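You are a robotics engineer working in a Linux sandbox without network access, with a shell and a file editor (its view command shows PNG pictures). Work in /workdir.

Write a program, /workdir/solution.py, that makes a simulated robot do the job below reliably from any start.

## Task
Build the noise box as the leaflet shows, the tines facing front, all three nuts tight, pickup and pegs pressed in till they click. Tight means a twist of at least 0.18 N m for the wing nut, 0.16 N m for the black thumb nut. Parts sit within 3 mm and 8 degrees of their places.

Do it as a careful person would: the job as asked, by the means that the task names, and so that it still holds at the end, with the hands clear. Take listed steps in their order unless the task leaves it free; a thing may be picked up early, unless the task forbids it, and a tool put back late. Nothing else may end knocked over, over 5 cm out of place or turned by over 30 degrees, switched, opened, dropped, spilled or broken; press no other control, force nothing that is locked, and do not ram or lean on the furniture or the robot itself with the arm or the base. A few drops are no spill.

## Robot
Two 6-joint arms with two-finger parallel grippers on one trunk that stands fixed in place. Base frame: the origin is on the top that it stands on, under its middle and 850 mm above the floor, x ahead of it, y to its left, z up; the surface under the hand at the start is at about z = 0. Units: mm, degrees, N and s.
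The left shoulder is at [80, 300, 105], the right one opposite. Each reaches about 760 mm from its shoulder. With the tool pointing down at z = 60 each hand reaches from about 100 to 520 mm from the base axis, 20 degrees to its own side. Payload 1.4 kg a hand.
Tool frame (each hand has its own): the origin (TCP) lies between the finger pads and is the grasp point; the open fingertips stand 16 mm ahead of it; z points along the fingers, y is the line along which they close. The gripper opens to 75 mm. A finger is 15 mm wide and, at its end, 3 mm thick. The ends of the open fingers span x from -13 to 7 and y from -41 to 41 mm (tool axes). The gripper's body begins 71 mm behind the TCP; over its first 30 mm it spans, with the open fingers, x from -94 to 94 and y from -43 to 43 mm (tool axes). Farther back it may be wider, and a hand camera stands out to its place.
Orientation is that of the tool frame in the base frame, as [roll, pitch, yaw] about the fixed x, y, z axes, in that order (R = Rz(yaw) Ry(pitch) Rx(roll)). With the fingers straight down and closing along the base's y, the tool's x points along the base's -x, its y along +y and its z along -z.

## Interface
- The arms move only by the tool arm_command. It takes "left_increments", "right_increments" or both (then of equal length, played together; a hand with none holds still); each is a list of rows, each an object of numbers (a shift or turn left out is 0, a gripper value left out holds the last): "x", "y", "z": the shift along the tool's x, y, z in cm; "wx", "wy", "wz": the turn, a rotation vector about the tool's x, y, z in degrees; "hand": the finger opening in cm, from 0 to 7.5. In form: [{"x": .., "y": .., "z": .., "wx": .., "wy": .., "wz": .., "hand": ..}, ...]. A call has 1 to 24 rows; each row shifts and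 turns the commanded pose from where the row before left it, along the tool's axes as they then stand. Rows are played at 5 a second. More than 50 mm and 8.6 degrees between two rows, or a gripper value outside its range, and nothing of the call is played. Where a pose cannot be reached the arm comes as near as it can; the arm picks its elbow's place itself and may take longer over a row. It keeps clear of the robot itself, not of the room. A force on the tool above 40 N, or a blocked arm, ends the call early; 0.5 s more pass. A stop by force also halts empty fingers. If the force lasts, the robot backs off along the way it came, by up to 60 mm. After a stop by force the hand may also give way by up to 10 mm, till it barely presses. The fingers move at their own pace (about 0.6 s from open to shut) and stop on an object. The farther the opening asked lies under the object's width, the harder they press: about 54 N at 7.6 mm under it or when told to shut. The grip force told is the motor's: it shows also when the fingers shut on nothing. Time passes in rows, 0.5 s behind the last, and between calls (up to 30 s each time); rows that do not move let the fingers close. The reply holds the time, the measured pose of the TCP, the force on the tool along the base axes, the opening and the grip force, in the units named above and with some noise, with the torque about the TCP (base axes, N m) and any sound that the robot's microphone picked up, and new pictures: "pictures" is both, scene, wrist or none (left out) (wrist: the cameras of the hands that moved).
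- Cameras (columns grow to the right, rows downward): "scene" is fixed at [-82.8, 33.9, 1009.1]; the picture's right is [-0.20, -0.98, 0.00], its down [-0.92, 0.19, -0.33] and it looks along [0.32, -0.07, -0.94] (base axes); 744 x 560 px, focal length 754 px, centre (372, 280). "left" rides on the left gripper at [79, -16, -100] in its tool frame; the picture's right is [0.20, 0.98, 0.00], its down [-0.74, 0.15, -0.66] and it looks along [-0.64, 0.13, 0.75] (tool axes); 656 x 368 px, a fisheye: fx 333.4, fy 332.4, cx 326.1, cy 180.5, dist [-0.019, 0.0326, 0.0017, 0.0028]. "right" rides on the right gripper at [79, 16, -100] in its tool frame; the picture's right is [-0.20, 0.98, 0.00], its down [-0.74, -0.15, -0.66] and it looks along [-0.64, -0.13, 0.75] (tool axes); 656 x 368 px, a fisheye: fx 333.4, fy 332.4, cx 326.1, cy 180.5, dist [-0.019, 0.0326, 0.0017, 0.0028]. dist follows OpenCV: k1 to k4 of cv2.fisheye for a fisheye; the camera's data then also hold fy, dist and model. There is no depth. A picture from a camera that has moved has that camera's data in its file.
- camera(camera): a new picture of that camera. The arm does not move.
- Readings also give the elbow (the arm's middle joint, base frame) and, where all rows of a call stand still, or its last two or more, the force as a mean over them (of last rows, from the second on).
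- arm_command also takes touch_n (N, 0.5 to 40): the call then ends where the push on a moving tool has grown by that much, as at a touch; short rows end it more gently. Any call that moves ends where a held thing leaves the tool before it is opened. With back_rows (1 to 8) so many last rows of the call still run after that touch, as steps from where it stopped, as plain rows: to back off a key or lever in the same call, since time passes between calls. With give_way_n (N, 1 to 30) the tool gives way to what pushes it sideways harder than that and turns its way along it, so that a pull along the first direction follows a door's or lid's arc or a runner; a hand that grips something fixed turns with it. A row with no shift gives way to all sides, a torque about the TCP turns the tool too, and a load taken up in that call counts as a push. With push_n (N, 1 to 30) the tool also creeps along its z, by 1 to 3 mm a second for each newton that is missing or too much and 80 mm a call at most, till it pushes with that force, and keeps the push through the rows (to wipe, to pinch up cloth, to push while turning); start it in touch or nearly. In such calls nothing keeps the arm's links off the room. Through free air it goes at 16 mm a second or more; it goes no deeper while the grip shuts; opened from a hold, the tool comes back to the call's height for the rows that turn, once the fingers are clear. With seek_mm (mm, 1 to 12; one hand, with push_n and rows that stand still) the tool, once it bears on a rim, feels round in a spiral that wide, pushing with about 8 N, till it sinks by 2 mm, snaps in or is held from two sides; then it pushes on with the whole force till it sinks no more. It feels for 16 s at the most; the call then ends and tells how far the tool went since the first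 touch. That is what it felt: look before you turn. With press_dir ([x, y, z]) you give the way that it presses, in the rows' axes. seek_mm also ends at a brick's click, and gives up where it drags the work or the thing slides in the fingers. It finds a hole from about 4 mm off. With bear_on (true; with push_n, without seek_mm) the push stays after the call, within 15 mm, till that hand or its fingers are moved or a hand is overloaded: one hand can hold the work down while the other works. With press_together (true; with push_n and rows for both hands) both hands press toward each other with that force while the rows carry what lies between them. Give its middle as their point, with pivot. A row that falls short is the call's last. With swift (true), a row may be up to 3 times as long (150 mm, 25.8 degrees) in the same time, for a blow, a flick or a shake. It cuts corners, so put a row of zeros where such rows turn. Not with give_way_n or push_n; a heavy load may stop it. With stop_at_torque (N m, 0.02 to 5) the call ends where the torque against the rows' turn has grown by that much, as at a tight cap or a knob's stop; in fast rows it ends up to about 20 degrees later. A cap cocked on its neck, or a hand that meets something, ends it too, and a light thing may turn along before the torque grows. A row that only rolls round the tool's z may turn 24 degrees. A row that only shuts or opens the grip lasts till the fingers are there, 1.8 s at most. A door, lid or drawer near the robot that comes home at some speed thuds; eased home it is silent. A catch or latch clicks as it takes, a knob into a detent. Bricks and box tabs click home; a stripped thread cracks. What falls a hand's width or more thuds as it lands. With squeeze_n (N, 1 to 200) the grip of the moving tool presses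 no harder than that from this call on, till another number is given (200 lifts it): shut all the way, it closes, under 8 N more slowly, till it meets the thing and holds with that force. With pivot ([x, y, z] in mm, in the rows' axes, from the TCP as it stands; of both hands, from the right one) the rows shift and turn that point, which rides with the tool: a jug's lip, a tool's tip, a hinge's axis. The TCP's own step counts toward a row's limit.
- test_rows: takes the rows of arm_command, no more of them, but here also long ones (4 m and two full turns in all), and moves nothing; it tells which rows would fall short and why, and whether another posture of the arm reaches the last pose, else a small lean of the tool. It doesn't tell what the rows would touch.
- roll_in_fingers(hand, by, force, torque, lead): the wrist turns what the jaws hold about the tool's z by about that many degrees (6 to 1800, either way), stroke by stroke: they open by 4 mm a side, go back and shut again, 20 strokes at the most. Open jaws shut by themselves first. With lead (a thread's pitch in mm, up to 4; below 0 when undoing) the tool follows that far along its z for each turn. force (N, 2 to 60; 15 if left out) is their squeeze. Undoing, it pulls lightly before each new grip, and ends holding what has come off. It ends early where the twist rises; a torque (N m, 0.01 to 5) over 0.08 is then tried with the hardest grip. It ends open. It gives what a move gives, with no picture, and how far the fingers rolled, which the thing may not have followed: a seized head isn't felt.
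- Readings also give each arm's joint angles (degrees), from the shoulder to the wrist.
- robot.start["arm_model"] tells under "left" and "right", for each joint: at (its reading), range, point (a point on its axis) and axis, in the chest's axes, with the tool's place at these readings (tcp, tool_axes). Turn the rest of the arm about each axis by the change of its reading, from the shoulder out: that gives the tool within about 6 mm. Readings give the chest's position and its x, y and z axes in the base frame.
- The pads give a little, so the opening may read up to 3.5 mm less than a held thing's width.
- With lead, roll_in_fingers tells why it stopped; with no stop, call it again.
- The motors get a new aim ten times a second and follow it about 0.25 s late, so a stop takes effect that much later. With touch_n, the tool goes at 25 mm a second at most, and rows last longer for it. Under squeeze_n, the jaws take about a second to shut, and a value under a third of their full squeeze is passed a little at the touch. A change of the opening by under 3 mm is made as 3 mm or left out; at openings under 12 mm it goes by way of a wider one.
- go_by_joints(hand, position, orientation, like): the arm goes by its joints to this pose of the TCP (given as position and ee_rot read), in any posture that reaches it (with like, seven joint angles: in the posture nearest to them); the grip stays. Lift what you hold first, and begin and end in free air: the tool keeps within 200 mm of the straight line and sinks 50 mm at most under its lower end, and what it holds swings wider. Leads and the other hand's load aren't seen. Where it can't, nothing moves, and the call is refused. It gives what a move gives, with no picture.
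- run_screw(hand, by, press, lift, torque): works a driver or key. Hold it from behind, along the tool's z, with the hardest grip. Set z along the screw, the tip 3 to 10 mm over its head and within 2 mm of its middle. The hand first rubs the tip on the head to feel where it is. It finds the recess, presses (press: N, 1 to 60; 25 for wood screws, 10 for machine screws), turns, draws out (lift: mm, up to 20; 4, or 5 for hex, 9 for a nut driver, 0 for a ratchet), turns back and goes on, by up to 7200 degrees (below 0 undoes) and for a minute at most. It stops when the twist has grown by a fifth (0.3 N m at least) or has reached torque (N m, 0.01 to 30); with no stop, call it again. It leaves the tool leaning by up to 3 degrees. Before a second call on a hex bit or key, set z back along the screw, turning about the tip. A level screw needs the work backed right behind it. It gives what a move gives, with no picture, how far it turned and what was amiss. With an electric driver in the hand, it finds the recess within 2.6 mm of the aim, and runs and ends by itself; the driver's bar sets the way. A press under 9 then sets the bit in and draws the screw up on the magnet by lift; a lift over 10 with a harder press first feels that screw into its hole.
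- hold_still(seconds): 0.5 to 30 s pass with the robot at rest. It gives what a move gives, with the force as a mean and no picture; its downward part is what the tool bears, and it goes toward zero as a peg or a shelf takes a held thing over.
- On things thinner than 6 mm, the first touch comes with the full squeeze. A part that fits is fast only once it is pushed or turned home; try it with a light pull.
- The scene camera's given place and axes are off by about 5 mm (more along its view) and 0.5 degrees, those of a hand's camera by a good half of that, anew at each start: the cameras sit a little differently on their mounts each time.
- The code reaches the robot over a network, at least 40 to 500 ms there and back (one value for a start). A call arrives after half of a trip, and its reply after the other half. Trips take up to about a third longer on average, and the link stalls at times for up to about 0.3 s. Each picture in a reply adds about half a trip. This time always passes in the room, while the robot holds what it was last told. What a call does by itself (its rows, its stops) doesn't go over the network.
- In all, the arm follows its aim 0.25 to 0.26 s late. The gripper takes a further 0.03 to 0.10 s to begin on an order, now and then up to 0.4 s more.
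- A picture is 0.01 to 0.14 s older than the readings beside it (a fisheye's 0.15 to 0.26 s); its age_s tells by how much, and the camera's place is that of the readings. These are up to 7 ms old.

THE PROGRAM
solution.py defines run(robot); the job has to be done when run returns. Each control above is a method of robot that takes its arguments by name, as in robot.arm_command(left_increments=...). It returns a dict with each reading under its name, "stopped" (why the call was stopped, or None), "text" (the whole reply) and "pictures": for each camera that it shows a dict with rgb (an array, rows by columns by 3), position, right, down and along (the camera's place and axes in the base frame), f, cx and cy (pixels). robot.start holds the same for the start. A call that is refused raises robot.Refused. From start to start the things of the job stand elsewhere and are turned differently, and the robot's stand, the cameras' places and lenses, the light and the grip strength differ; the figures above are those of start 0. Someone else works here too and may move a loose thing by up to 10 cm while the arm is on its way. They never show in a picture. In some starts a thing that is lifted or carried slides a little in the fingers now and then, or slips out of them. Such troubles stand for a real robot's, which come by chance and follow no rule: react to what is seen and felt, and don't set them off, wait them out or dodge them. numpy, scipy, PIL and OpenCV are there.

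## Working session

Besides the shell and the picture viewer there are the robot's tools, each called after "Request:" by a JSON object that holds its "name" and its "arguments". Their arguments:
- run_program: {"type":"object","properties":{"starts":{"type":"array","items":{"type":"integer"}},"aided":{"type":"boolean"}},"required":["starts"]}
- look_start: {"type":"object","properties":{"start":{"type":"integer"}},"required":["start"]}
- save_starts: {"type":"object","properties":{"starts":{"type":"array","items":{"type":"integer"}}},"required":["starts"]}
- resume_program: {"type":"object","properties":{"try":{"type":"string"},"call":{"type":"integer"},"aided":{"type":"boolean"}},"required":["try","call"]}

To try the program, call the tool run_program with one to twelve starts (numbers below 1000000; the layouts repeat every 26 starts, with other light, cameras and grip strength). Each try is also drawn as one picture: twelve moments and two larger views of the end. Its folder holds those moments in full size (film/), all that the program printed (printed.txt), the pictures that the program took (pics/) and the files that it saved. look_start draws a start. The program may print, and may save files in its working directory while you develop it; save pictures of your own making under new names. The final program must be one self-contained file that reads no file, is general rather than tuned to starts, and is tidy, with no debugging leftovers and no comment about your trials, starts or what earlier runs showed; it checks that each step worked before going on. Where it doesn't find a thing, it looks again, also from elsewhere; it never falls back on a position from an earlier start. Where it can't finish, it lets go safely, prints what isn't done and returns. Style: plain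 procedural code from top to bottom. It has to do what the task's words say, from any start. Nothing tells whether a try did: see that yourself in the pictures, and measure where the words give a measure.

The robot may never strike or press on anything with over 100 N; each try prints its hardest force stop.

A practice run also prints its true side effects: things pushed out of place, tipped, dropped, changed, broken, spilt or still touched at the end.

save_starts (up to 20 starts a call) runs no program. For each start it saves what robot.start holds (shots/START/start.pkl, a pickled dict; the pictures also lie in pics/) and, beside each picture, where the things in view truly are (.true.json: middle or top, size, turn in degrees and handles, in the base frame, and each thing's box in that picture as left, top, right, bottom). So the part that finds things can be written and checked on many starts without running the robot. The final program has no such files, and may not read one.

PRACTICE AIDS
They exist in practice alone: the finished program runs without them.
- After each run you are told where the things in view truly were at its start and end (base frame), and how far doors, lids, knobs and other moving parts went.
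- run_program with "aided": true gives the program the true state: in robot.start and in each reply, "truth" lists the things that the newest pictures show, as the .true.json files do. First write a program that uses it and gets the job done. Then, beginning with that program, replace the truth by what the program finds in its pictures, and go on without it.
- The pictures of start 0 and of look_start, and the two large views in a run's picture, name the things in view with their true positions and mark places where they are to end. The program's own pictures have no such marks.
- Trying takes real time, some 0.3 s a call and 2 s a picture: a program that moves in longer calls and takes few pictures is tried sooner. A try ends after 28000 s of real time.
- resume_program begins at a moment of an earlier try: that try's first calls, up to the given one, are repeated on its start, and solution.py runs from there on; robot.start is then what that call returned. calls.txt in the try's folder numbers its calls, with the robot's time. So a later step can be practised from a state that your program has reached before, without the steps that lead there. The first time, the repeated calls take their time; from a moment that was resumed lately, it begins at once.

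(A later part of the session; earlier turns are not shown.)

```bash
cd /workdir; wc -l src/*.py; cat src/a_geometry.py src/c_parts.py src/d_vision.py
```

```text
  176 src/a_geometry.py
   50 src/b_shapes.py
  154 src/c_parts.py
  156 src/d_vision.py
  116 src/e_belief.py
  155 src/f_motion.py
  366 src/g_planning.py
  213 src/h_finding.py
  124 src/i_seeing.py
  500 src/j_steps.py
   92 src/k_run.py
 2102 total
"""Builds the noise box with two soft arms, guided by the cameras on the hands.

Lengths are in mm and angles in degrees. A pose is a 4 x 4 matrix. "Read" poses are those that the motors report;
all other poses are true ones, from a model of the arms that is corrected with every picture.
"""
import copy
import functools
import itertools
import re

import cv2
import numpy as np
from scipy.linalg import block_diag
from scipy.spatial import ConvexHull
from scipy.spatial.distance import cdist
from scipy.spatial.transform import Rotation

# ---------------------------------------------------------------- poses

def rx(a):
    c, s = np.cos(np.radians(a)), np.sin(np.radians(a))
    return np.array([[1, 0, 0], [0, c, -s], [0, s, c]])


def ry(a):
    c, s = np.cos(np.radians(a)), np.sin(np.radians(a))
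    return np.array([[c, 0, s], [0, 1, 0], [-s, 0, c]])


def rz(a):
    c, s = np.cos(np.radians(a)), np.sin(np.radians(a))
    return np.array([[c, -s, 0], [s, c, 0], [0, 0, 1]])


def pose(R=np.eye(3), p=(0, 0, 0)):
    T = np.eye(4)
    T[:3, :3], T[:3, 3] = R, p
    return T


def shift(x, y, z):
    return pose(p=(x, y, z))


def inverse(T):
    return pose(T[:3, :3].T, -T[:3, :3].T @ T[:3, 3])


def place(T, points):
    return np.asarray(points) @ T[:3, :3].T + T[:3, 3]


def twist(v):
    """The pose of a shift v[:3] and a rotation vector v[3:]."""
    return pose(cv2.Rodrigues(np.radians(v[3:6]))[0], v[:3])


def untwist(T):
    return np.r_[T[:3, 3], Rotation.from_matrix(T[:3, :3]).as_rotvec(degrees=True)]


def gap(A, B):
    """The shift and turn from pose A to pose B, along the base axes."""
    return untwist(pose(B[:3, :3] @ A[:3, :3].T, B[:3, 3] - A[:3, 3]))


def doubt_about(T, spread):
    """The covariance of a pose that is off by this spread (shifts and turns) in the frame T, which rides with it."""
    A = np.array([untwist(T @ twist(0.01 * axis) @ inverse(T)) / 0.01 for axis in np.eye(6)]).T
    return A @ np.diag(np.square(spread)) @ A.T


def yaw_of(T):
    return np.degrees(np.arctan2(T[1, 0], T[0, 0]))


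def wrap(angle, period=360):
    return (angle + period / 2) % period - period / 2


def length(v):
    return np.linalg.norm(v, axis=-1)


# ---------------------------------------------------------------- arm kinematics

SIDE = {'left': 1.0, 'right': -1.0}
JOINT_LOW = np.array([-148.0, -88, 2, -88, 2, -118])
JOINT_HIGH = np.array([173.0, 118, 175, 88, 178, 118])
JOINT_AXIS = (2, 1, 1, 1, 0, 2)
LINK_MASSES = ((1, 1.3, (0, 0, 132)), (2, 1.0, (122, 0, 50)), (3, 0.45, (10, 0, -50)), (4, 0.4, (0, 0, -15)),
               (5, 0.7, (-10, 0, -90)))


def link_poses(hand, q):
    """The poses of the six links and of the tool."""
    s = SIDE[hand]
    steps = (pose(rz(-s * q[0]), (60, 300 * s, 0)), pose(ry(q[1]), (20, 0, 105)), pose(ry(q[2] - 90), (0, 0, 264)),
             pose(ry(q[3] - 90), (245, 0, 60)), pose(rx(s * (q[4] - 90)), (0, 0, -74)), pose(rz(s * q[5])),
             pose(ry(180), (-44, 0, -166.2)))
    return np.array(list(itertools.accumulate(steps, np.matmul)))


def joint_axes(hand, links):
    s = SIDE[hand]
    return links[range(6), :3, JOINT_AXIS] * np.array([-s, 1, 1, 1, s, s])[:, None]


def jacobian(hand, links, point):
    """How a point that rides on the tool shifts, and the tool turns, for a degree of each joint."""
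    axes = joint_axes(hand, links)
    return np.hstack([np.radians(np.cross(axes, point - links[:6, :3, 3])), axes]).T


def gravity_torques(hand, q):
    links = link_poses(hand, q)
    axes, torques = joint_axes(hand, links), np.zeros(6)
    for link, mass, centre in LINK_MASSES:
        arm = place(links[link], centre) - links[:link + 1, :3, 3]
        torques[:link + 1] += (axes[:link + 1, 1] * arm[:, 0] - axes[:link + 1, 0] * arm[:, 1]) * mass * 0.00981
    return torques


def solve_joints(hand, T):
    """The joint angles at which the tool is read at T, elbow up; None beyond the arm's length."""
    s = SIDE[hand]
    wrist = T @ inverse(pose(ry(180), (-44, 0, -166.2)))
    x, y, z = wrist[:3, 3] - (60, 300 * s, 105)
    azimuth = np.degrees(np.arctan2(y, x))
    pitch, lean, roll = Rotation.from_matrix(rz(-azimuth) @ wrist[:3, :3]).as_euler('YXZ', degrees=True)
    out, up = np.hypot(x, y) - 20 + 74 * np.sin(np.radians(pitch)), z + 74 * np.cos(np.radians(pitch))
    span, forearm = np.hypot(out, up), np.hypot(245, 60)
    if not 60 < span < 264 + forearm - 4:
        return None
    shoulder = np.arctan2(out, up) - np.arccos((264 ** 2 + span ** 2 - forearm ** 2) / (2 * 264 * span))
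    slope = np.degrees(np.arctan2(60, 245) - np.arctan2(up - 264 * np.cos(shoulder), out - 264 * np.sin(shoulder)))
    shoulder = np.degrees(shoulder)
    return np.array([-s * azimuth, shoulder, slope - shoulder + 90, pitch - slope + 90, 90 + s * lean, s * roll])


# ---------------------------------------------------------------- cameras

def project(picture, points):
    """The pixels of points in the camera's frame."""
    x, y, z = np.moveaxis(points, -1, 0)
    if 'dist' in picture:
        r = np.hypot(x, y) + 1e-6
        angle, k = np.arctan2(r, z), picture['dist']
        a2 = np.minimum(angle * angle, 2.5)
        scale = angle * (1 + a2 * (k[0] + a2 * (k[1] + a2 * (k[2] + a2 * k[3])))) / r
    else:
        scale = 1 / np.maximum(z, 1e-3)
    return np.stack([picture['cx'] + picture['f'] * scale * x,
                     picture['cy'] + picture.get('fy', picture['f']) * scale * y], -1)


def rays(picture, pixels):
    """The directions of pixels in the camera's frame."""
    x = (pixels[..., 0] - picture['cx']) / picture['f']
    y = (pixels[..., 1] - picture['cy']) / picture.get('fy', picture['f'])
    r = np.hypot(x, y) + 1e-9
    angle = np.arctan(r)
    if 'dist' in picture:
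        k = picture['dist']
        for _ in range(8):
            a2 = angle * angle
            angle = r / (1 + a2 * (k[0] + a2 * (k[1] + a2 * (k[2] + a2 * k[3]))))
    return np.stack([np.sin(angle) * x / r, np.sin(angle) * y / r, np.cos(angle)], -1)


def sample(image, pixels):
    """The image's values at an array of pixels (two axes of them); zero outside."""
    pixels = pixels.astype(np.float32)
    return cv2.remap(image, pixels[..., 0], pixels[..., 1], cv2.INTER_LINEAR)


# ---------------------------------------------------------------- the kit and the room

# The box's frame lies on its top, with x to the right and y to the back. A part's frame lies under its middle.
BOX_TOP, STAND_TOP, STUD_TIP, POST_TIP = 43.0, 18.0, 27.5, 67.0
STUDS, POST, RECESS = ((-98, -12), (-38, -12)), (86, -28), (14, -30)
SOCKETS = {'red peg': -108, 'yellow peg': -74, 'green peg': -40, 'blue peg': -6, 'short spring': 52, 'long spring': 100}
SOCKET_ROW = 54
PEG_LENGTHS = {'red peg': 58, 'yellow peg': 74, 'green peg': 90, 'blue peg': 106, 'short spring': 60, 'long spring': 88}
STAND_HOLES = {'red peg': (-22, -44), 'green peg': (22, -44), 'blue peg': (-22, 0), 'short spring': (22, 0),
               'long spring': (-22, 44), 'yellow peg': (22, 44)}
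TIPS = shift(1, 0, 16)
WING = ((7, 0.5), (15.6, 8.3), (15.9, 14), (13.1, 16.6), (9.3, 15.5), (5.7, 8.5))


def box_shape():
    bolts = [turned([(2.9, 0), (2.9, tip - 2.8), (1.7, tip)], *spot, 16)
             for spot, tip in zip((*STUDS, POST), (STUD_TIP, STUD_TIP, POST_TIP))]
    marks = [circle(x, SOCKET_ROW, 0, radius) for x in SOCKETS.values() for radius in ((5.6, 2.8), (6.6, 3.85))[x > 0]]
    return make_shape([block(-130, 130, -80, 80, -15, 0), block(-129.7, 129.7, -79.7, 79.7, -40, -15), *bolts],
                      [circle(*RECESS, 0, 17.17), *marks], step=1.0)


def round_shape(profile, hole, marks=(), count=32):
    rings = [(hole, profile[-1][1]), *marks]
    return make_shape([turned(profile, count=count)], [circle(0, 0, z, radius) for radius, z in rings],
                      [circle(0, 0, 0, hole)] * (profile[0][0] < 12))


def sleeve_shape(top):
    return round_shape([(6.6, 0), (7.1, 0.6), (7.1, top - 0.6), (6.6, top)], 3.1, [(6.6, top)])


def bar_shape(width, height, extras=()):
    return make_shape([block(-43.8, 43.8, -width / 2, width / 2, 0, height), *extras],
                      *([circle(x, 0, z, 3.35) for x in (-30, 30)] for z in (height, 0)))


def wing_nut_shape():
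    wings = [np.array([(side * x, y, z) for x, z in WING for y in (-1.5, 1.5)]) for side in (1, -1)]
    return make_shape([turned([(6.9, 0), (6.6, 8.7)]), *wings], [circle(0, 0, 8.7, 3.1)], [circle(0, 0, 0, 3.1)])


def peg_shape(name):
    top = PEG_LENGTHS[name]
    if 'spring' in name:
        return make_shape([turned([(8.5, 12), (8.5, 19), (7.6, 22.5)]), turned([(3.5, 0), (3.5, 12)])],
                          bare=[turned([(7.85, 21), (7.85, top)])], borders=[circle(0, 0, 22, 8)])
    return make_shape([turned([(5.9, top - 15.7), (7.5, top - 14), (7.5, top - 2), (5.3, top + 0.2)]),
                       turned([(6.5, 12), (6.5, 22.7), (3.3, 25)]), turned([(2.5, 0), (2.5, 12)], count=12)],
                      bare=[turned([(1.5, 25), (1.5, top - 15.7)], count=12)])


def finger_edges(opening):
    edge = np.array([(7.1, 22.9, -47.85), (7.35, 7.4, -11.4), (6.9, 2.8, 16), (6.9, 0, 16), (-4.9, 0, 15.9),
                     (-23.7, 0.4, -5.85), (-46.3, 2.1, -30.85)])
    return make_shape([], under=[(edge + (0, opening / 2, 0)) * (1, side, 1) for side in (1, -1)])


@functools.lru_cache(maxsize=20)
def gripper_shape(opening):
    knuckle = [(7.4, 0, -11), (7.4, 7.4, -11), (-28, 0, -11), (-28, 6, -11)]
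    tip = [(7, 0, 16), (-5, 0, 16), (7, 3, 16), (-5, 3, 16)]
    root = [(7.4, 0, -71), (7.4, 26, -55), (7.4, 26, -71), (-85, 0, -71), (-85, 20, -71)]
    fingers = [(np.array(knuckle + end) + (0, opening / 2, 0)) * (1, side, 1) for end in (tip, root) for side in (1, -1)]
    return make_shape([*fingers, block(-94, -5, -60, 60, -101, -68)], step=50)


SHAPES = {
    'box': box_shape(),
    'stand': make_shape([block(-44, 44, -66, 66, 0, STAND_TOP)], step=1.0),
    'leaflet': make_shape([np.array([(x, y, z) for x in (-210, 210) for y, z in ((0, 0), (148.5, 257), (297, 0))])], step=2.0),
    'bridge': bar_shape(19.6, 9.5),
    'comb': bar_shape(17.7, 8.8, [block(14 * k - 39.1, 14 * k - 30.9, 5 * k - 57.1, -8.8, 7.7, 8) for k in range(6)]),
    'left wing nut': wing_nut_shape(),
    'right wing nut': wing_nut_shape(),
    'pickup': round_shape([(16.8, 0), (17, 18.7), (15, 20.8)], 15),
    'black sleeve': sleeve_shape(30),
    'large bell': round_shape([(28, 0), (28, 8.2), (26.9, 13), (23.7, 18.5), (17.1, 22.5), (7, 24.1)], 3.3, count=48),
    'white sleeve': sleeve_shape(22),
    'small bell': round_shape([(22, 0), (22, 8.9), (19.7, 12), (15.6, 16), (12.4, 18.5), (6.8, 20)], 3.3, [(22, 8.9)], 48),
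    'thumb nut': round_shape([(11.7, 0), (11.7, 9.9)], 3.1),
    **{name: peg_shape(name) for name in PEG_LENGTHS},
}

# The colours of each thing; the first one is that of its first solid.
PAINTS = {
    'box': ('wood', 'walnut'), 'stand': ('wood', 'walnut'), 'leaflet': ('white', 'wood'), 'bridge': ('walnut',),
    'comb': ('red', 'white'), 'left wing nut': ('brass',), 'right wing nut': ('brass',), 'pickup': ('orange',),
    'black sleeve': ('black',), 'large bell': ('brass',), 'white sleeve': ('white',), 'small bell': ('brass',),
    'thumb nut': ('black',), 'short spring': ('brass', 'orange'), 'long spring': ('brass', 'orange'),
    **{colour + ' peg': (colour, 'brass') for colour in ('red', 'yellow', 'green', 'blue')},
}

# After what turn about its upright axis a thing looks the same again; those not named are round.
PERIODS = {'box': 360, 'stand': 180, 'leaflet': 360, 'bridge': 180, 'comb': 360, 'left wing nut': 180, 'right wing nut': 180}

# By what turns from upright a part may come to rest when it falls. A peg may also lean on something.
FALLS = {
    'comb': [ry(180)], 'left wing nut': [ry(180), rx(90)], 'right wing nut': [ry(180), rx(90)], 'pickup': [ry(180), ry(90)],
    'black sleeve': [ry(90)], 'large bell': [ry(180)], 'white sleeve': [ry(90)], 'small bell': [ry(180)], 'thumb nut': [ry(90)],
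    **{name: [ry(90 + slope) for slope in (0, 12, -12, 24, -24, -40)] for name in SOCKETS},
}

# How high on its axis a fallen part can be taken, and how wide it is there.
WAISTS = {
    'comb': [(2, 17.7)], 'left wing nut': [(11, 31.6)], 'right wing nut': [(11, 31.6)], 'pickup': [(8, 33.8)],
    'black sleeve': [(15, 14)], 'large bell': [(4, 56)], 'white sleeve': [(11, 14)], 'small bell': [(4, 44)], 'thumb nut': [(5, 23.6)],
    **{name: [(top - 9, 15), (17, 13)] for name, top in PEG_LENGTHS.items() if 'peg' in name},
    **{name: [(z, 16) for z in range(top - 10, 15, -16)] for name, top in PEG_LENGTHS.items() if 'spring' in name},
}

# The parts whose two ends are alike.
REVERSIBLE = ('black sleeve', 'white sleeve', 'thumb nut')

# Where each part ends in the box's frame, in the leaflet's order.
SEATS = {
    'bridge': (-68, -12, 0), 'comb': (-68, -12, 10), 'left wing nut': (*STUDS[0], 19), 'right wing nut': (*STUDS[1], 19),
    'pickup': (*RECESS, -10), 'black sleeve': (*POST, 0), 'large bell': (*POST, 9), 'white sleeve': (*POST, 33),
    'small bell': (*POST, 38), 'thumb nut': (*POST, 58), **{name: (x, SOCKET_ROW, -12) for name, x in SOCKETS.items()},
}

PRESSED = ('pickup', *SOCKETS)

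# Where the fingertips hold each part, in its own frame, and how wide it is there.
GRIPS = {
    'bridge': ((0, 0, 3), 20), 'comb': ((-7, -19, 2.5), 56), 'left wing nut': ((0, 0, 2), 13.4),
    'right wing nut': ((0, 0, 2), 13.4), 'pickup': ((0, 0, 13.5), 33.6), 'black sleeve': ((0, 0, 14), 14),
    'large bell': ((0, 0, 3), 56), 'white sleeve': ((0, 0, 8), 14), 'small bell': ((0, 0, 3), 44),
    'thumb nut': ((0, 0, 3), 23.6), 'short spring': ((0, 0, 33), 16), 'long spring': ((0, 0, 42), 16),
    **{name: ((0, 0, top - 17), 15) for name, top in PEG_LENGTHS.items() if 'peg' in name},
}

# How far up inside a bell its hole begins.
CROWNS = {'large bell': 21, 'small bell': 17}

ROOM = make_shape([block(-300, 900, -500, 800, -50, 0), block(-300, 900, -520, -437, 0, 900), block(690, 800, -500, 800, 0, 900),
                   block(430, 800, 350, 700, 0, 300), turned([(55, 0), (55, 60)]), turned([(35, 0), (35, 900)])], step=100)

things = {}
lost = {}
mounted = {}
racked = set(STAND_HOLES)
clicked = set()
fallen = set()


def layout():
    """The pose of every thing that is known and is not in a hand."""
    if 'box' not in belief['rest']:
        return dict(things)
    box = landmark('box')
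    return {'box': box, **things, **{name: box @ T for name, T in mounted.items()}}


# ---------------------------------------------------------------- fitting shapes to pictures

# A tint is log(red / green), log(blue / green) and log brightness. Colours are ranges of tints less that of the table.
GREY = np.array([-0.08, 0.02, 4.67])
COLOURS = {
    'brass': ((0.1, -3, -2), (0.4, -0.5, 2)), 'orange': ((0.42, -3, -2), (0.8, -0.4, 2)),
    'red': ((0.55, -0.36, -2), (3, 0.2, 2)), 'yellow': ((0.05, -3, -0.6), (0.4, -0.9, 2)),
    'green': ((-3, -1, -2), (-0.25, 0.1, 2)), 'blue': ((-3, 0.25, -2), (-0.1, 3, 2)),
    'walnut': ((0.15, -0.38, -3), (0.45, -0.05, -0.3)), 'wood': ((0.08, -0.6, -0.7), (0.38, -0.17, 2)),
    'black': ((-0.13, -0.15, -5), (0.13, 0.15, -0.55)), 'white': ((-0.1, -0.17, 0.22), (0.12, 0.1, 5)),
}


def prepare(picture):
    """Adds a smoothed image, its tints and a field of edge directions (by the doubled angle) to a picture."""
    image = cv2.GaussianBlur(np.asarray(picture['rgb'], np.float32), (0, 0), 0.6)
    gx, gy = cv2.Sobel(image, -1, 1, 0, scale=0.125), cv2.Sobel(image, -1, 0, 1, scale=0.125)
    xx, yy, xy = (gx * gx).sum(-1), (gy * gy).sum(-1), (gx * gy).sum(-1)
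    power = np.sqrt(xx + yy + 1e-3)
    field = np.dstack([xx - yy, 2 * xy]) / (power * (power + 5))[..., None]
    tints = cv2.transform(np.log(image + 8), np.array([[1, -1, 0], [0, -1, 1], [1 / 3, 1 / 3, 1 / 3]]))
    return dict(picture, image=image, field=field, tints=tints, paints={})


def paint(picture, colours):
    """How surely each pixel has one of these colours, from 0 to 1."""
    if colours not in picture['paints']:
        tints = picture['tints'] - picture['table']
        inside = [(np.minimum(tints - low, high - tints) / (0.08, 0.1, 0.25)).min(-1) for low, high in map(COLOURS.get, colours)]
        picture['paints'][colours] = np.clip(np.max(inside, 0) + 0.5, 0, 1).astype(np.float32)
    return picture['paints'][colours]


def in_frame(picture, pixels):
    return ((pixels > 3) & (pixels < np.array(np.shape(picture['rgb'])[1::-1]) - 4)).all(1)


def hidden(solids, eye, points, grow):
    """Which points lie behind one of the solids (each given by its planes), as seen from the eye."""
    behind = np.zeros(len(points), bool)
    for planes in solids:
        start = planes[:, :3] @ eye + planes[:, 3] - grow
        change = (points - eye) @ planes[:, :3].T
        crossing = -start / np.where(np.abs(change) < 1e-9, 1e-9, change)
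        enter = np.where(change < 0, crossing, 0).max(1)
        leave = np.where(change >= 0, crossing, 1).min(1)
        behind |= np.maximum(enter, 0) < np.minimum(leave, 1)
    return behind


def outline(picture, shape, X, blockers=(), spacing=3.0):
    """The edge points of a shape at pose X (camera frame) that should show, with their normals in the picture.

    Blockers are (shape, pose) pairs that may stand in the way. The normals of the rim point outward."""
    eye = inverse(X)[:3, 3]
    sight = eye - shape['points']
    front_a, front_b = (shape['face_a'] * sight).sum(1) > 0, (shape['face_b'] * sight).sum(1) > 0
    seen = length(np.cross(shape['steps'], sight)) / length(sight) ** 2 * picture['f']
    k = np.flatnonzero(((front_a != front_b) | (front_a & shape['crease'])) & (shape['rank'] < seen / spacing))
    pixels = project(picture, place(X, shape['points'][k]))
    whole, k = k, k[in_frame(picture, pixels)]
    framed, k = len(k), k[~hidden(shape['planes'], eye, shape['points'][k], -0.08)]
    in_front = len(k)
    short = shape['points'] + 5 * sight / length(sight)[:, None]
    for other, Y in blockers:
        k = k[~hidden(other['planes'], inverse(Y)[:3, 3], place(inverse(Y) @ X, short[k]), 1.0)]
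    points, steps = shape['points'][k], shape['steps'][k]
    outward = np.cross(steps, sight[k])
    outward *= np.where((outward * (shape['face_a'][k] + shape['face_b'][k])).sum(1) < 0, -1, 1)[:, None]
    pixels = project(picture, place(X, points))
    along = project(picture, place(X, points + 0.1 * steps)) - pixels
    normals = along[:, ::-1] * (1, -1) / (length(along)[:, None] + 1e-12)
    aside = project(picture, place(X, points + 0.1 * outward / length(outward)[:, None])) - pixels
    normals *= np.where((normals * aside).sum(1) < 0, -1, 1)[:, None]
    rim = front_a[k] != front_b[k]
    return {'points': points, 'pixels': pixels, 'normals': normals, 'rim': rim, 'painted': rim & shape['painted'][k],
            'shown': framed / max(len(whole), 1) * len(k) / max(in_front, 1)}


def agreement(field, pixels, normals):
    """How well the picture's edges at these pixels run across these normals, from -1 to 1."""
    found = sample(field, pixels)
    x, y = normals[..., 0], normals[..., 1]
    return found[..., 0] * (x * x - y * y) + found[..., 1] * 2 * x * y


def contrast(mask, pixels, edge, width):
    """How much more of a mask lies just inside the rim of an outline at these pixels than just outside it."""
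    rim, normals = pixels[:, edge['painted']], width * edge['normals'][edge['painted']]
    return (sample(mask, rim - normals) - sample(mask, rim + normals)).mean(1) if len(normals) else np.zeros(len(pixels))


def scan(picture, shape, starts, axes, span, blockers=(), mask=None):
    """Tries the shape on a grid of shifts along two axes, around each of some poses; gives the best pose."""
    scale = picture['f'] / length(starts[0][:3, 3])
    step = max(1.5 / scale, span / 9)
    field = cv2.GaussianBlur(picture['field'], (0, 0), 0.4 * step * scale)
    mask = None if mask is None else cv2.GaussianBlur(mask, (0, 0), 0.5 * step * scale)
    steps = np.arange(-int(span / step), int(span / step) + 1) * step
    grid = np.array(list(itertools.product(steps, steps))) @ axes
    best, best_pose = -np.inf, starts[0]
    for X in starts:
        edge = outline(picture, shape, X, blockers)
        edge = {key: edge[key][::1 + len(edge['points']) // 200] for key in ('points', 'normals', 'painted')}
        if len(edge['points']) >= 8:
            pixels = project(picture, (place(X, edge['points']) + grid[:, None]).astype(np.float32))
            scores = agreement(field, pixels, edge['normals']).mean(1) - 0.01 * length(grid) / (span + step)
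            if mask is not None:
                scores += 0.5 * contrast(mask, pixels, edge, max(2, step * scale))
            if scores.max() > best:
                best, best_pose = scores.max(), shift(*grid[scores.argmax()]) @ X
    return best_pose


def nearest_edges(picture, pixels, normals, reach):
    """For each point, how far along its normal the likeliest edge lies, and how clear that edge is."""
    offsets = np.arange(-reach - 1.5, reach + 1.6, 0.5)
    line = pixels[:, None] + offsets[:, None] * normals[:, None]
    aside = (normals[:, ::-1] * (1, -1))[:, None]
    profile = sum(sample(picture['image'], line + k * aside) for k in (-1, 0, 1)) / 3
    slope = length(profile[:, 4:] - profile[:, :-4])
    before, middle, after = slope[:, :-2], slope[:, 1:-1], slope[:, 2:]
    clear = middle / (middle + 12) * (agreement(picture['field'], line[:, 3:-3], normals[:, None]) > 0.1)
    clear *= (middle >= before) & (middle > after)
    rows = np.arange(len(pixels))
    k = (clear * np.exp(-0.7 * (offsets[3:-3] / reach) ** 2)).argmax(1)
    a, b, c = before[rows, k], middle[rows, k], after[rows, k]
    return offsets[3:-3][k] + 0.25 * np.clip((a - c) / np.minimum(a - 2 * b + c, -1e-3), -2, 2), clear[rows, k]


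def fit(picture, shape, X, doubt, blockers=(), reaches=(6, 4, 2.5, 2)):
    """Moves a shape onto the picture's edges, as far as the covariance of its pose (in its own frame) allows.

    Gives the pose, what the picture alone tells about it (an information matrix), and the share of its edges found."""
    prior = np.linalg.inv(block_diag(doubt, 0.25 ** 2))
    v, start = np.zeros(7), X
    for reach in reaches:
        edge = outline(picture, shape, X, blockers)
        points, pixels, normals = edge['points'], edge['pixels'], edge['normals']
        if len(points) < 12:
            return {'pose': X, 'information': np.zeros((6, 6)), 'share': 0.0, 'edge': dict(edge, found=np.zeros(len(points), bool))}
        offsets, clear = nearest_edges(picture, pixels, normals, reach)
        push = np.stack([((project(picture, place(X, points + 0.01 * e)) - pixels) * normals).sum(1) / 0.01
                         for e in np.eye(3)], 1)
        J = np.c_[push, np.radians(np.cross(points, push)), edge['rim']]
        offsets += J[:, :6] @ v[:6]
        for width in np.maximum(reach / np.array([1.5, 2.5, 4]), 0.6):
            weights = (clear > 0.3) * clear / (1 + ((offsets - J @ v) / width) ** 2) ** 2 / width ** 2
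            information = J.T @ (J * weights[:, None])
            v = np.linalg.solve(information + prior, J.T @ (weights * offsets))
        X = start @ twist(v)
    found = (clear > 0.3) & (np.abs(offsets - J @ v) < 1)
    information = information[:6, :6] - np.outer(information[6, :6], information[6, :6]) / (information + prior)[6, 6]
    return {'pose': X, 'information': information, 'share': found.mean(), 'edge': dict(edge, found=found)}
```

```bash
cd /workdir; cat src/e_belief.py src/f_motion.py
```

```text
# ---------------------------------------------------------------- where the hands truly are

# The belief is a Kalman filter. For each arm it holds the joints' offsets, their give under gravity, the camera's
# seat, the lean of the arm's base and a passing error of each joint; then the poses of the box and of one part.
ARM_MEAN = np.r_[np.zeros(6), 0.07, 0.07, 1.0, 1.0, np.zeros(14)]
PASSING = np.array([0.06, 0.05, 0.06, 0.08, 0.08, 0.08])
ARM_SPREAD = np.r_[np.full(6, 2.0), 0.1, 0.1, 1.0, 1.0, 2.5, 2.5, 5, 0.35, 0.35, 0.35, 0.5, 0.5, PASSING]
SLOT = {'left': np.arange(24), 'right': np.arange(24, 48), 'box': np.arange(48, 54), 'part': np.arange(54, 60)}
BACKLASH = np.array([0.14, 0, 0, 0.03, 0.04, 0.02])

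belief = {}
arms = {}
session = {}


def true_tool(hand, q=None, mean=None):
    """The tool's true pose at the joint readings q (by default the present ones)."""
    x = (belief['mean'] if mean is None else mean)[SLOT[hand]]
    q = arms[hand]['q'] if q is None else q
    give = np.r_[0, x[6:10], 0] * gravity_torques(hand, q)
    base = shift(60, 300 * SIDE[hand], 0)
    lean = base @ pose(rx(x[16]) @ ry(x[17])) @ inverse(base)
    return lean @ link_poses(hand, q + x[:6] + give + x[18:24] + arms[hand]['slack'])[-1]


def camera_seat(hand, mean=None):
    return arms[hand]['seat'] @ twist((belief['mean'] if mean is None else mean)[SLOT[hand]][10:16])


def true_camera(hand, mean=None):
    return true_tool(hand, None, mean) @ camera_seat(hand, mean)


def landmark(slot, mean=None):
    return twist((belief['mean'] if mean is None else mean)[SLOT[slot]]) @ belief['rest'][slot]


def set_landmark(slot, T, spread):
    """Starts a landmark afresh at pose T."""
    k = SLOT[slot]
    belief['mean'][k], belief['rest'][slot] = np.r_[T[:2, 3], np.zeros(4)], shift(-T[0, 3], -T[1, 3], 0) @ T
    belief['cov'][k, :], belief['cov'][:, k] = 0, 0
    belief['cov'][k, k] = np.square(spread)


def slopes(predict, mean, indices):
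    """A predicted pose, and how it changes (in its own frame) with the belief."""
    X, H = predict(mean), np.zeros((6, len(mean)))
    for k in indices:
        H[:, k] = untwist(inverse(X) @ predict(mean + 0.01 * (np.arange(len(mean)) == k))) / 0.01
    return X, H


def learn(predict, indices, found):
    """Corrects the belief with a pose that was found in a picture."""
    prior, mean = np.linalg.inv(belief['cov']), belief['mean']
    for _ in range(3):
        X, H = slopes(predict, mean, indices)
        pull = H.T @ found['information']
        cov = np.linalg.inv(prior + pull @ H)
        mean = mean + cov @ (pull @ untwist(inverse(X) @ found['pose']) + prior @ (belief['mean'] - mean))
    belief.update(mean=mean, cov=(cov + cov.T) / 2)


def joints_for(hand, T):
    """The joint readings at which the tool truly stands at T; None where the arm does not get there."""
    aim = T
    for _ in range(3):
        q = solve_joints(hand, aim)
        if q is None:
            return None
        aim = aim @ inverse(true_tool(hand, q)) @ T
    return q if (q > JOINT_LOW + 3).all() and (q < JOINT_HIGH - 3).all() else None


def read_joints(hand, reply):
    T = pose(Rotation.from_euler('xyz', reply[hand + '_ee_rot'], degrees=True).as_matrix(), reply[hand + '_position'])
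    q = np.array(reply[hand + '_joint angles'], float)[[0, 1, 3, 4, 5, 6]]
    links = link_poses(hand, q)
    weights = np.repeat([0.3, 0.9], 3)
    J = jacobian(hand, links, links[6, :3, 3]) * weights[:, None]
    return q + np.linalg.solve(J.T @ J + np.eye(6), J.T @ (gap(links[6], T) * weights)), T


def note(reply):
    """Takes over the readings of a reply."""
    for hand, arm in arms.items():
        q = read_joints(hand, reply)[0]
        moved = q - arm['q']
        arm.update(q=q, opening=reply[hand + '_opening'], slack=np.clip(arm['slack'] - moved, -BACKLASH, BACKLASH))
        keep, k = np.exp(-length(moved) / 20), SLOT[hand][18:]
        belief['mean'][k] *= keep
        belief['cov'][k, :] *= keep
        belief['cov'][:, k] *= keep
        belief['cov'][k, k] += (1 - keep ** 2) * PASSING ** 2
    session['reply'] = reply
    session['clicks'] += bool(re.search('heard:.*(snap|click)', reply.get('text', '')))
    return reply


def given_pose(picture):
    U, _, V = np.linalg.svd(np.array([picture['right'], picture['down'], picture['along']], float).T)
    return pose(U @ V, picture['position'])


def begin(robot):
    session.update(robot=robot, clicks=0, tried=[], scene=given_pose(robot.start['pictures']['scene']))
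    belief.update(mean=np.r_[ARM_MEAN, ARM_MEAN, np.zeros(12)], rest={},
                  cov=np.diag(np.r_[ARM_SPREAD, ARM_SPREAD, np.ones(12)] ** 2))
    for hand in SIDE:
        q, T = read_joints(hand, robot.start)
        arms[hand] = {'q': q, 'aim': q, 'slack': np.zeros(6), 'stick': np.zeros((2, 6)), 'load': None,
                      'seat': inverse(T) @ given_pose(robot.start['pictures'][hand])}
    note(robot.start)


# ---------------------------------------------------------------- moving

# The joints stick. A joint rests quietly when its aim lies REST from it; it trails its aim by DRAG while it moves
# (the shoulder by more, with its load); and a pulse of one row moves it by PULSE_GAIN times what the pulse has beyond its threshold.
REST = np.array([0, -0.08, -0.22, 0, 0, 0])
DRAG = np.array([0.55, 0.7, 1.1, 1.4, 1.15, 1.05])
THRESHOLD = np.array([0.24, 0.3, 0.7, 0.7, 0.52, 0.45])
PULSE_GAIN = np.array([0.33, 0.55, 0.48, 0.41, 0.34, 0.4])
STEP_GAIN = np.array([0.75, 0.87, 0.79, 0.56, 0.66, 0.57])
SOFTNESS = np.degrees(1 / np.array([80, 80, 80, 10, 10, 10])) + np.r_[0, ARM_MEAN[6:10], 0]
SCATTER = np.array([0.12, 0.18, 0.25, 0.14, 0.08, 0.12])


def resume(hand):
    """Sets the arm's aim to where the arm is, when it is not known after a call that ended early."""
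    q, robot = np.clip(arms[hand]['q'] + REST, JOINT_LOW + 1, JOINT_HIGH - 1), session['robot']
    T = link_poses(hand, q)[-1]
    try:
        note(robot.go_by_joints(hand=hand, position=T[:3, 3].tolist(),
                                orientation=Rotation.from_matrix(T[:3, :3]).as_euler('xyz', degrees=True).tolist()))
        arms[hand]['aim'] = q
    except robot.Refused:
        arms[hand]['aim'] = arms[hand]['q']


def play(hand, aims, opening=None, **options):
    """Sends the arm's aim through a list of joint angles, one row each. False if that was cut short."""
    rows, last = [], arms[hand]['aim']
    for aim in np.clip(aims, JOINT_LOW + 0.5, JOINT_HIGH - 0.5):
        step = untwist(inverse(link_poses(hand, last)[-1]) @ link_poses(hand, aim)[-1])
        parts = int(max(length(step[:3]) / 45, length(step[3:]) / 8)) + 1
        poses = [link_poses(hand, q)[-1] for q in np.linspace(last, aim, parts + 1)]
        for A, B in zip(poses, poses[1:]):
            step = untwist(inverse(A) @ B) / (10, 10, 10, 1, 1, 1)
            rows.append(dict(zip(('x', 'y', 'z', 'wx', 'wy', 'wz'), step.tolist())))
        last = aim
    if opening is not None:
        rows[0]['hand'] = float(np.clip(opening, 0, 75)) / 10
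    for part in np.array_split(rows, np.ceil(len(rows) / 24)):
        reply = note(session['robot'].arm_command(**{hand + '_increments': list(part)}, **options))
        if reply['stopped'] or 'out of reach' in reply['text']:
            resume(hand)
            return False
    arms[hand]['aim'] = last
    return True


def follow(hand, corners, speed=150, **options):
    """Moves through a list of joint angles at an even pace (mm/s), leading each joint by its drag."""
    if not corners or any(q is None for q in corners):
        return False
    path = np.array([arms[hand]['q'], *corners])
    tips = np.array([link_poses(hand, q)[-1][:3, 3] for q in path])
    moves = np.diff(path, axis=0)
    spans = np.maximum(length(np.diff(tips, axis=0)), 4.5 * np.abs(moves).max(1)) + 1e-6
    marks = np.r_[0, np.cumsum(spans)]
    count = int(marks[-1] / (speed * 0.2)) + 3
    progress = np.cumsum(np.minimum(np.minimum(np.arange(count) + 1, np.arange(count, 0, -1)), 3))
    stops = progress / progress[-1] * marks[-1]
    aims = np.stack([np.interp(stops, marks, column) for column in path.T], 1) + REST
    ahead = np.stack([np.interp(stops, marks, column) - np.interp(stops - 25, marks, column) for column in path.T], 1)
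    drag = DRAG + (0, 0.09 * abs(gravity_torques(hand, path[-1])[1]), 0, 0, 0, 0)
    led = aims + drag * np.clip(ahead / 0.5, -1, 1)
    return play(hand, [*led, led[-1], led[-1], aims[-1], aims[-1]], **options)


def glide(hand, T, speed=60):
    """Moves the tool straight to pose T."""
    A = true_tool(hand)
    step = gap(A, T)
    parts = int(max(length(step[:3]) / 15, length(step[3:]) / 10)) + 1
    return follow(hand, [joints_for(hand, pose(twist(step * k / parts)[:3, :3] @ A[:3, :3], A[:3, 3] + step[:3] * k / parts))
                         for k in range(1, parts + 1)], speed)


def nudge(hand, wish):
    """Moves the joints by small amounts, with pulses, and learns from it how hard each one sticks."""
    arm = arms[hand]
    start, sign = arm['q'], np.sign(wish)
    wish = wish + np.where(sign == 0, 0, arm['slack'] + sign * BACKLASH)
    side = (sign > 0).astype(int), np.arange(6)
    threshold = THRESHOLD + arm['stick'][side]
    threshold[1] += 0.12 * abs(gravity_torques(hand, start)[1])
    pulse = sign * (threshold + (1 - STEP_GAIN) * np.minimum(np.abs(wish), 1.5)) / PULSE_GAIN
    aims, links = [start + REST], link_poses(hand, start)
    sinking = -jacobian(hand, links, links[6, :3, 3])[2] * wish
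    for group in sorted(((1, 1, 0, 0, 1, 0), (0, 0, 1, 0, 0, 0), (0, 0, 0, 1, 0, 1)), key=sinking.dot):
        if (sign * group).any():
            aims += [aims[-1] + (wish + pulse) * group, aims[-1] + wish * group]
    play(hand, aims + aims[-1:])
    short = sign * (wish - (arm['q'] - start))
    arm['stick'][side] = np.clip(arm['stick'][side] + 0.5 * np.clip(short, -0.3, 0.3), -0.35, 0.6)


def miss(hand, T, point):
    """How far a point of the tool, and the tool's turn, are from where they would be at pose T."""
    return gap(true_tool(hand) @ shift(*point), T @ shift(*point))


def size_of(error):
    return max(length(error[:2]), abs(error[2]), np.abs(error[3:]).max() / 1.5)


def settle(hand, T, tolerance, point=(0, 0, 0), tries=10):
    """Nudges the tool to pose T, till a point of it is within the tolerance (shifts and turns, base axes)."""
    for count in range(tries):
        error = miss(hand, T, point) / tolerance
        if size_of(error) < 1 + 0.06 * count:
            return True
        links = link_poses(hand, arms[hand]['q'])
        J = jacobian(hand, links, place(links[6], point)) / np.array(tolerance)[:, None]
        best, wish = np.inf, None
        for chosen in itertools.product((0, 1), repeat=6):
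            K = J * chosen
            step = np.linalg.solve(K.T @ K + 0.01 * np.eye(6), K.T @ error)
            cost = np.sum((error - K @ step) ** 2) + np.sum((K * SCATTER) ** 2) * (0.6 if count else 0.2)
            if any(chosen) and cost < best:
                best, wish = cost, step
        if np.abs(wish).max() > 2.5:
            follow(hand, [arms[hand]['q'] + wish], 40)
        else:
            nudge(hand, wish)
    return False


def shoulder_step(hand, q, depth):
    """The change of the joints that lowers the tool by that much, with the shoulder alone."""
    links = link_poses(hand, q)
    return np.array([0, -depth / jacobian(hand, links, links[6, :3, 3])[2, 1], 0, 0, 0, 0])


def dip(hand, depth):
    """Lowers the tool slowly on a sure track: all joints but the shoulder stay stuck."""
    start, step = arms[hand]['q'] + REST, shoulder_step(hand, arms[hand]['q'], depth)
    lead = np.sign(step) * (0.4 + 0.16 * abs(gravity_torques(hand, start)[1]))
    return play(hand, [start + lead + step * share for share in (*np.linspace(0, 1, int(abs(depth) / 2) + 2), 1, 1)])


def bear_down(hand, T, point, force):
    """Pushes straight down with a point of the tool, and eases off. Each joint is led by its give, so that the tool stays at T."""
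    q = joints_for(hand, T)
    if q is None:
        return False
    links = link_poses(hand, q)
    torques = -np.degrees(jacobian(hand, links, place(links[6], point))[2]) * force / 1000
    shares = (0, 0.2, 0.4, 0.55, 0.7, 0.8, 0.9, 1, 1, 1, 1, 0.8, 0.6, 0.4, 0.2, 0, 0)
    return play(hand, [q + REST + share * torques * SOFTNESS for share in shares])


def set_fingers(hand, opening):
    if abs(opening - arms[hand]['opening']) > 1:
        play(hand, [arms[hand]['aim']] * 3, opening)
    return arms[hand]['opening']
```

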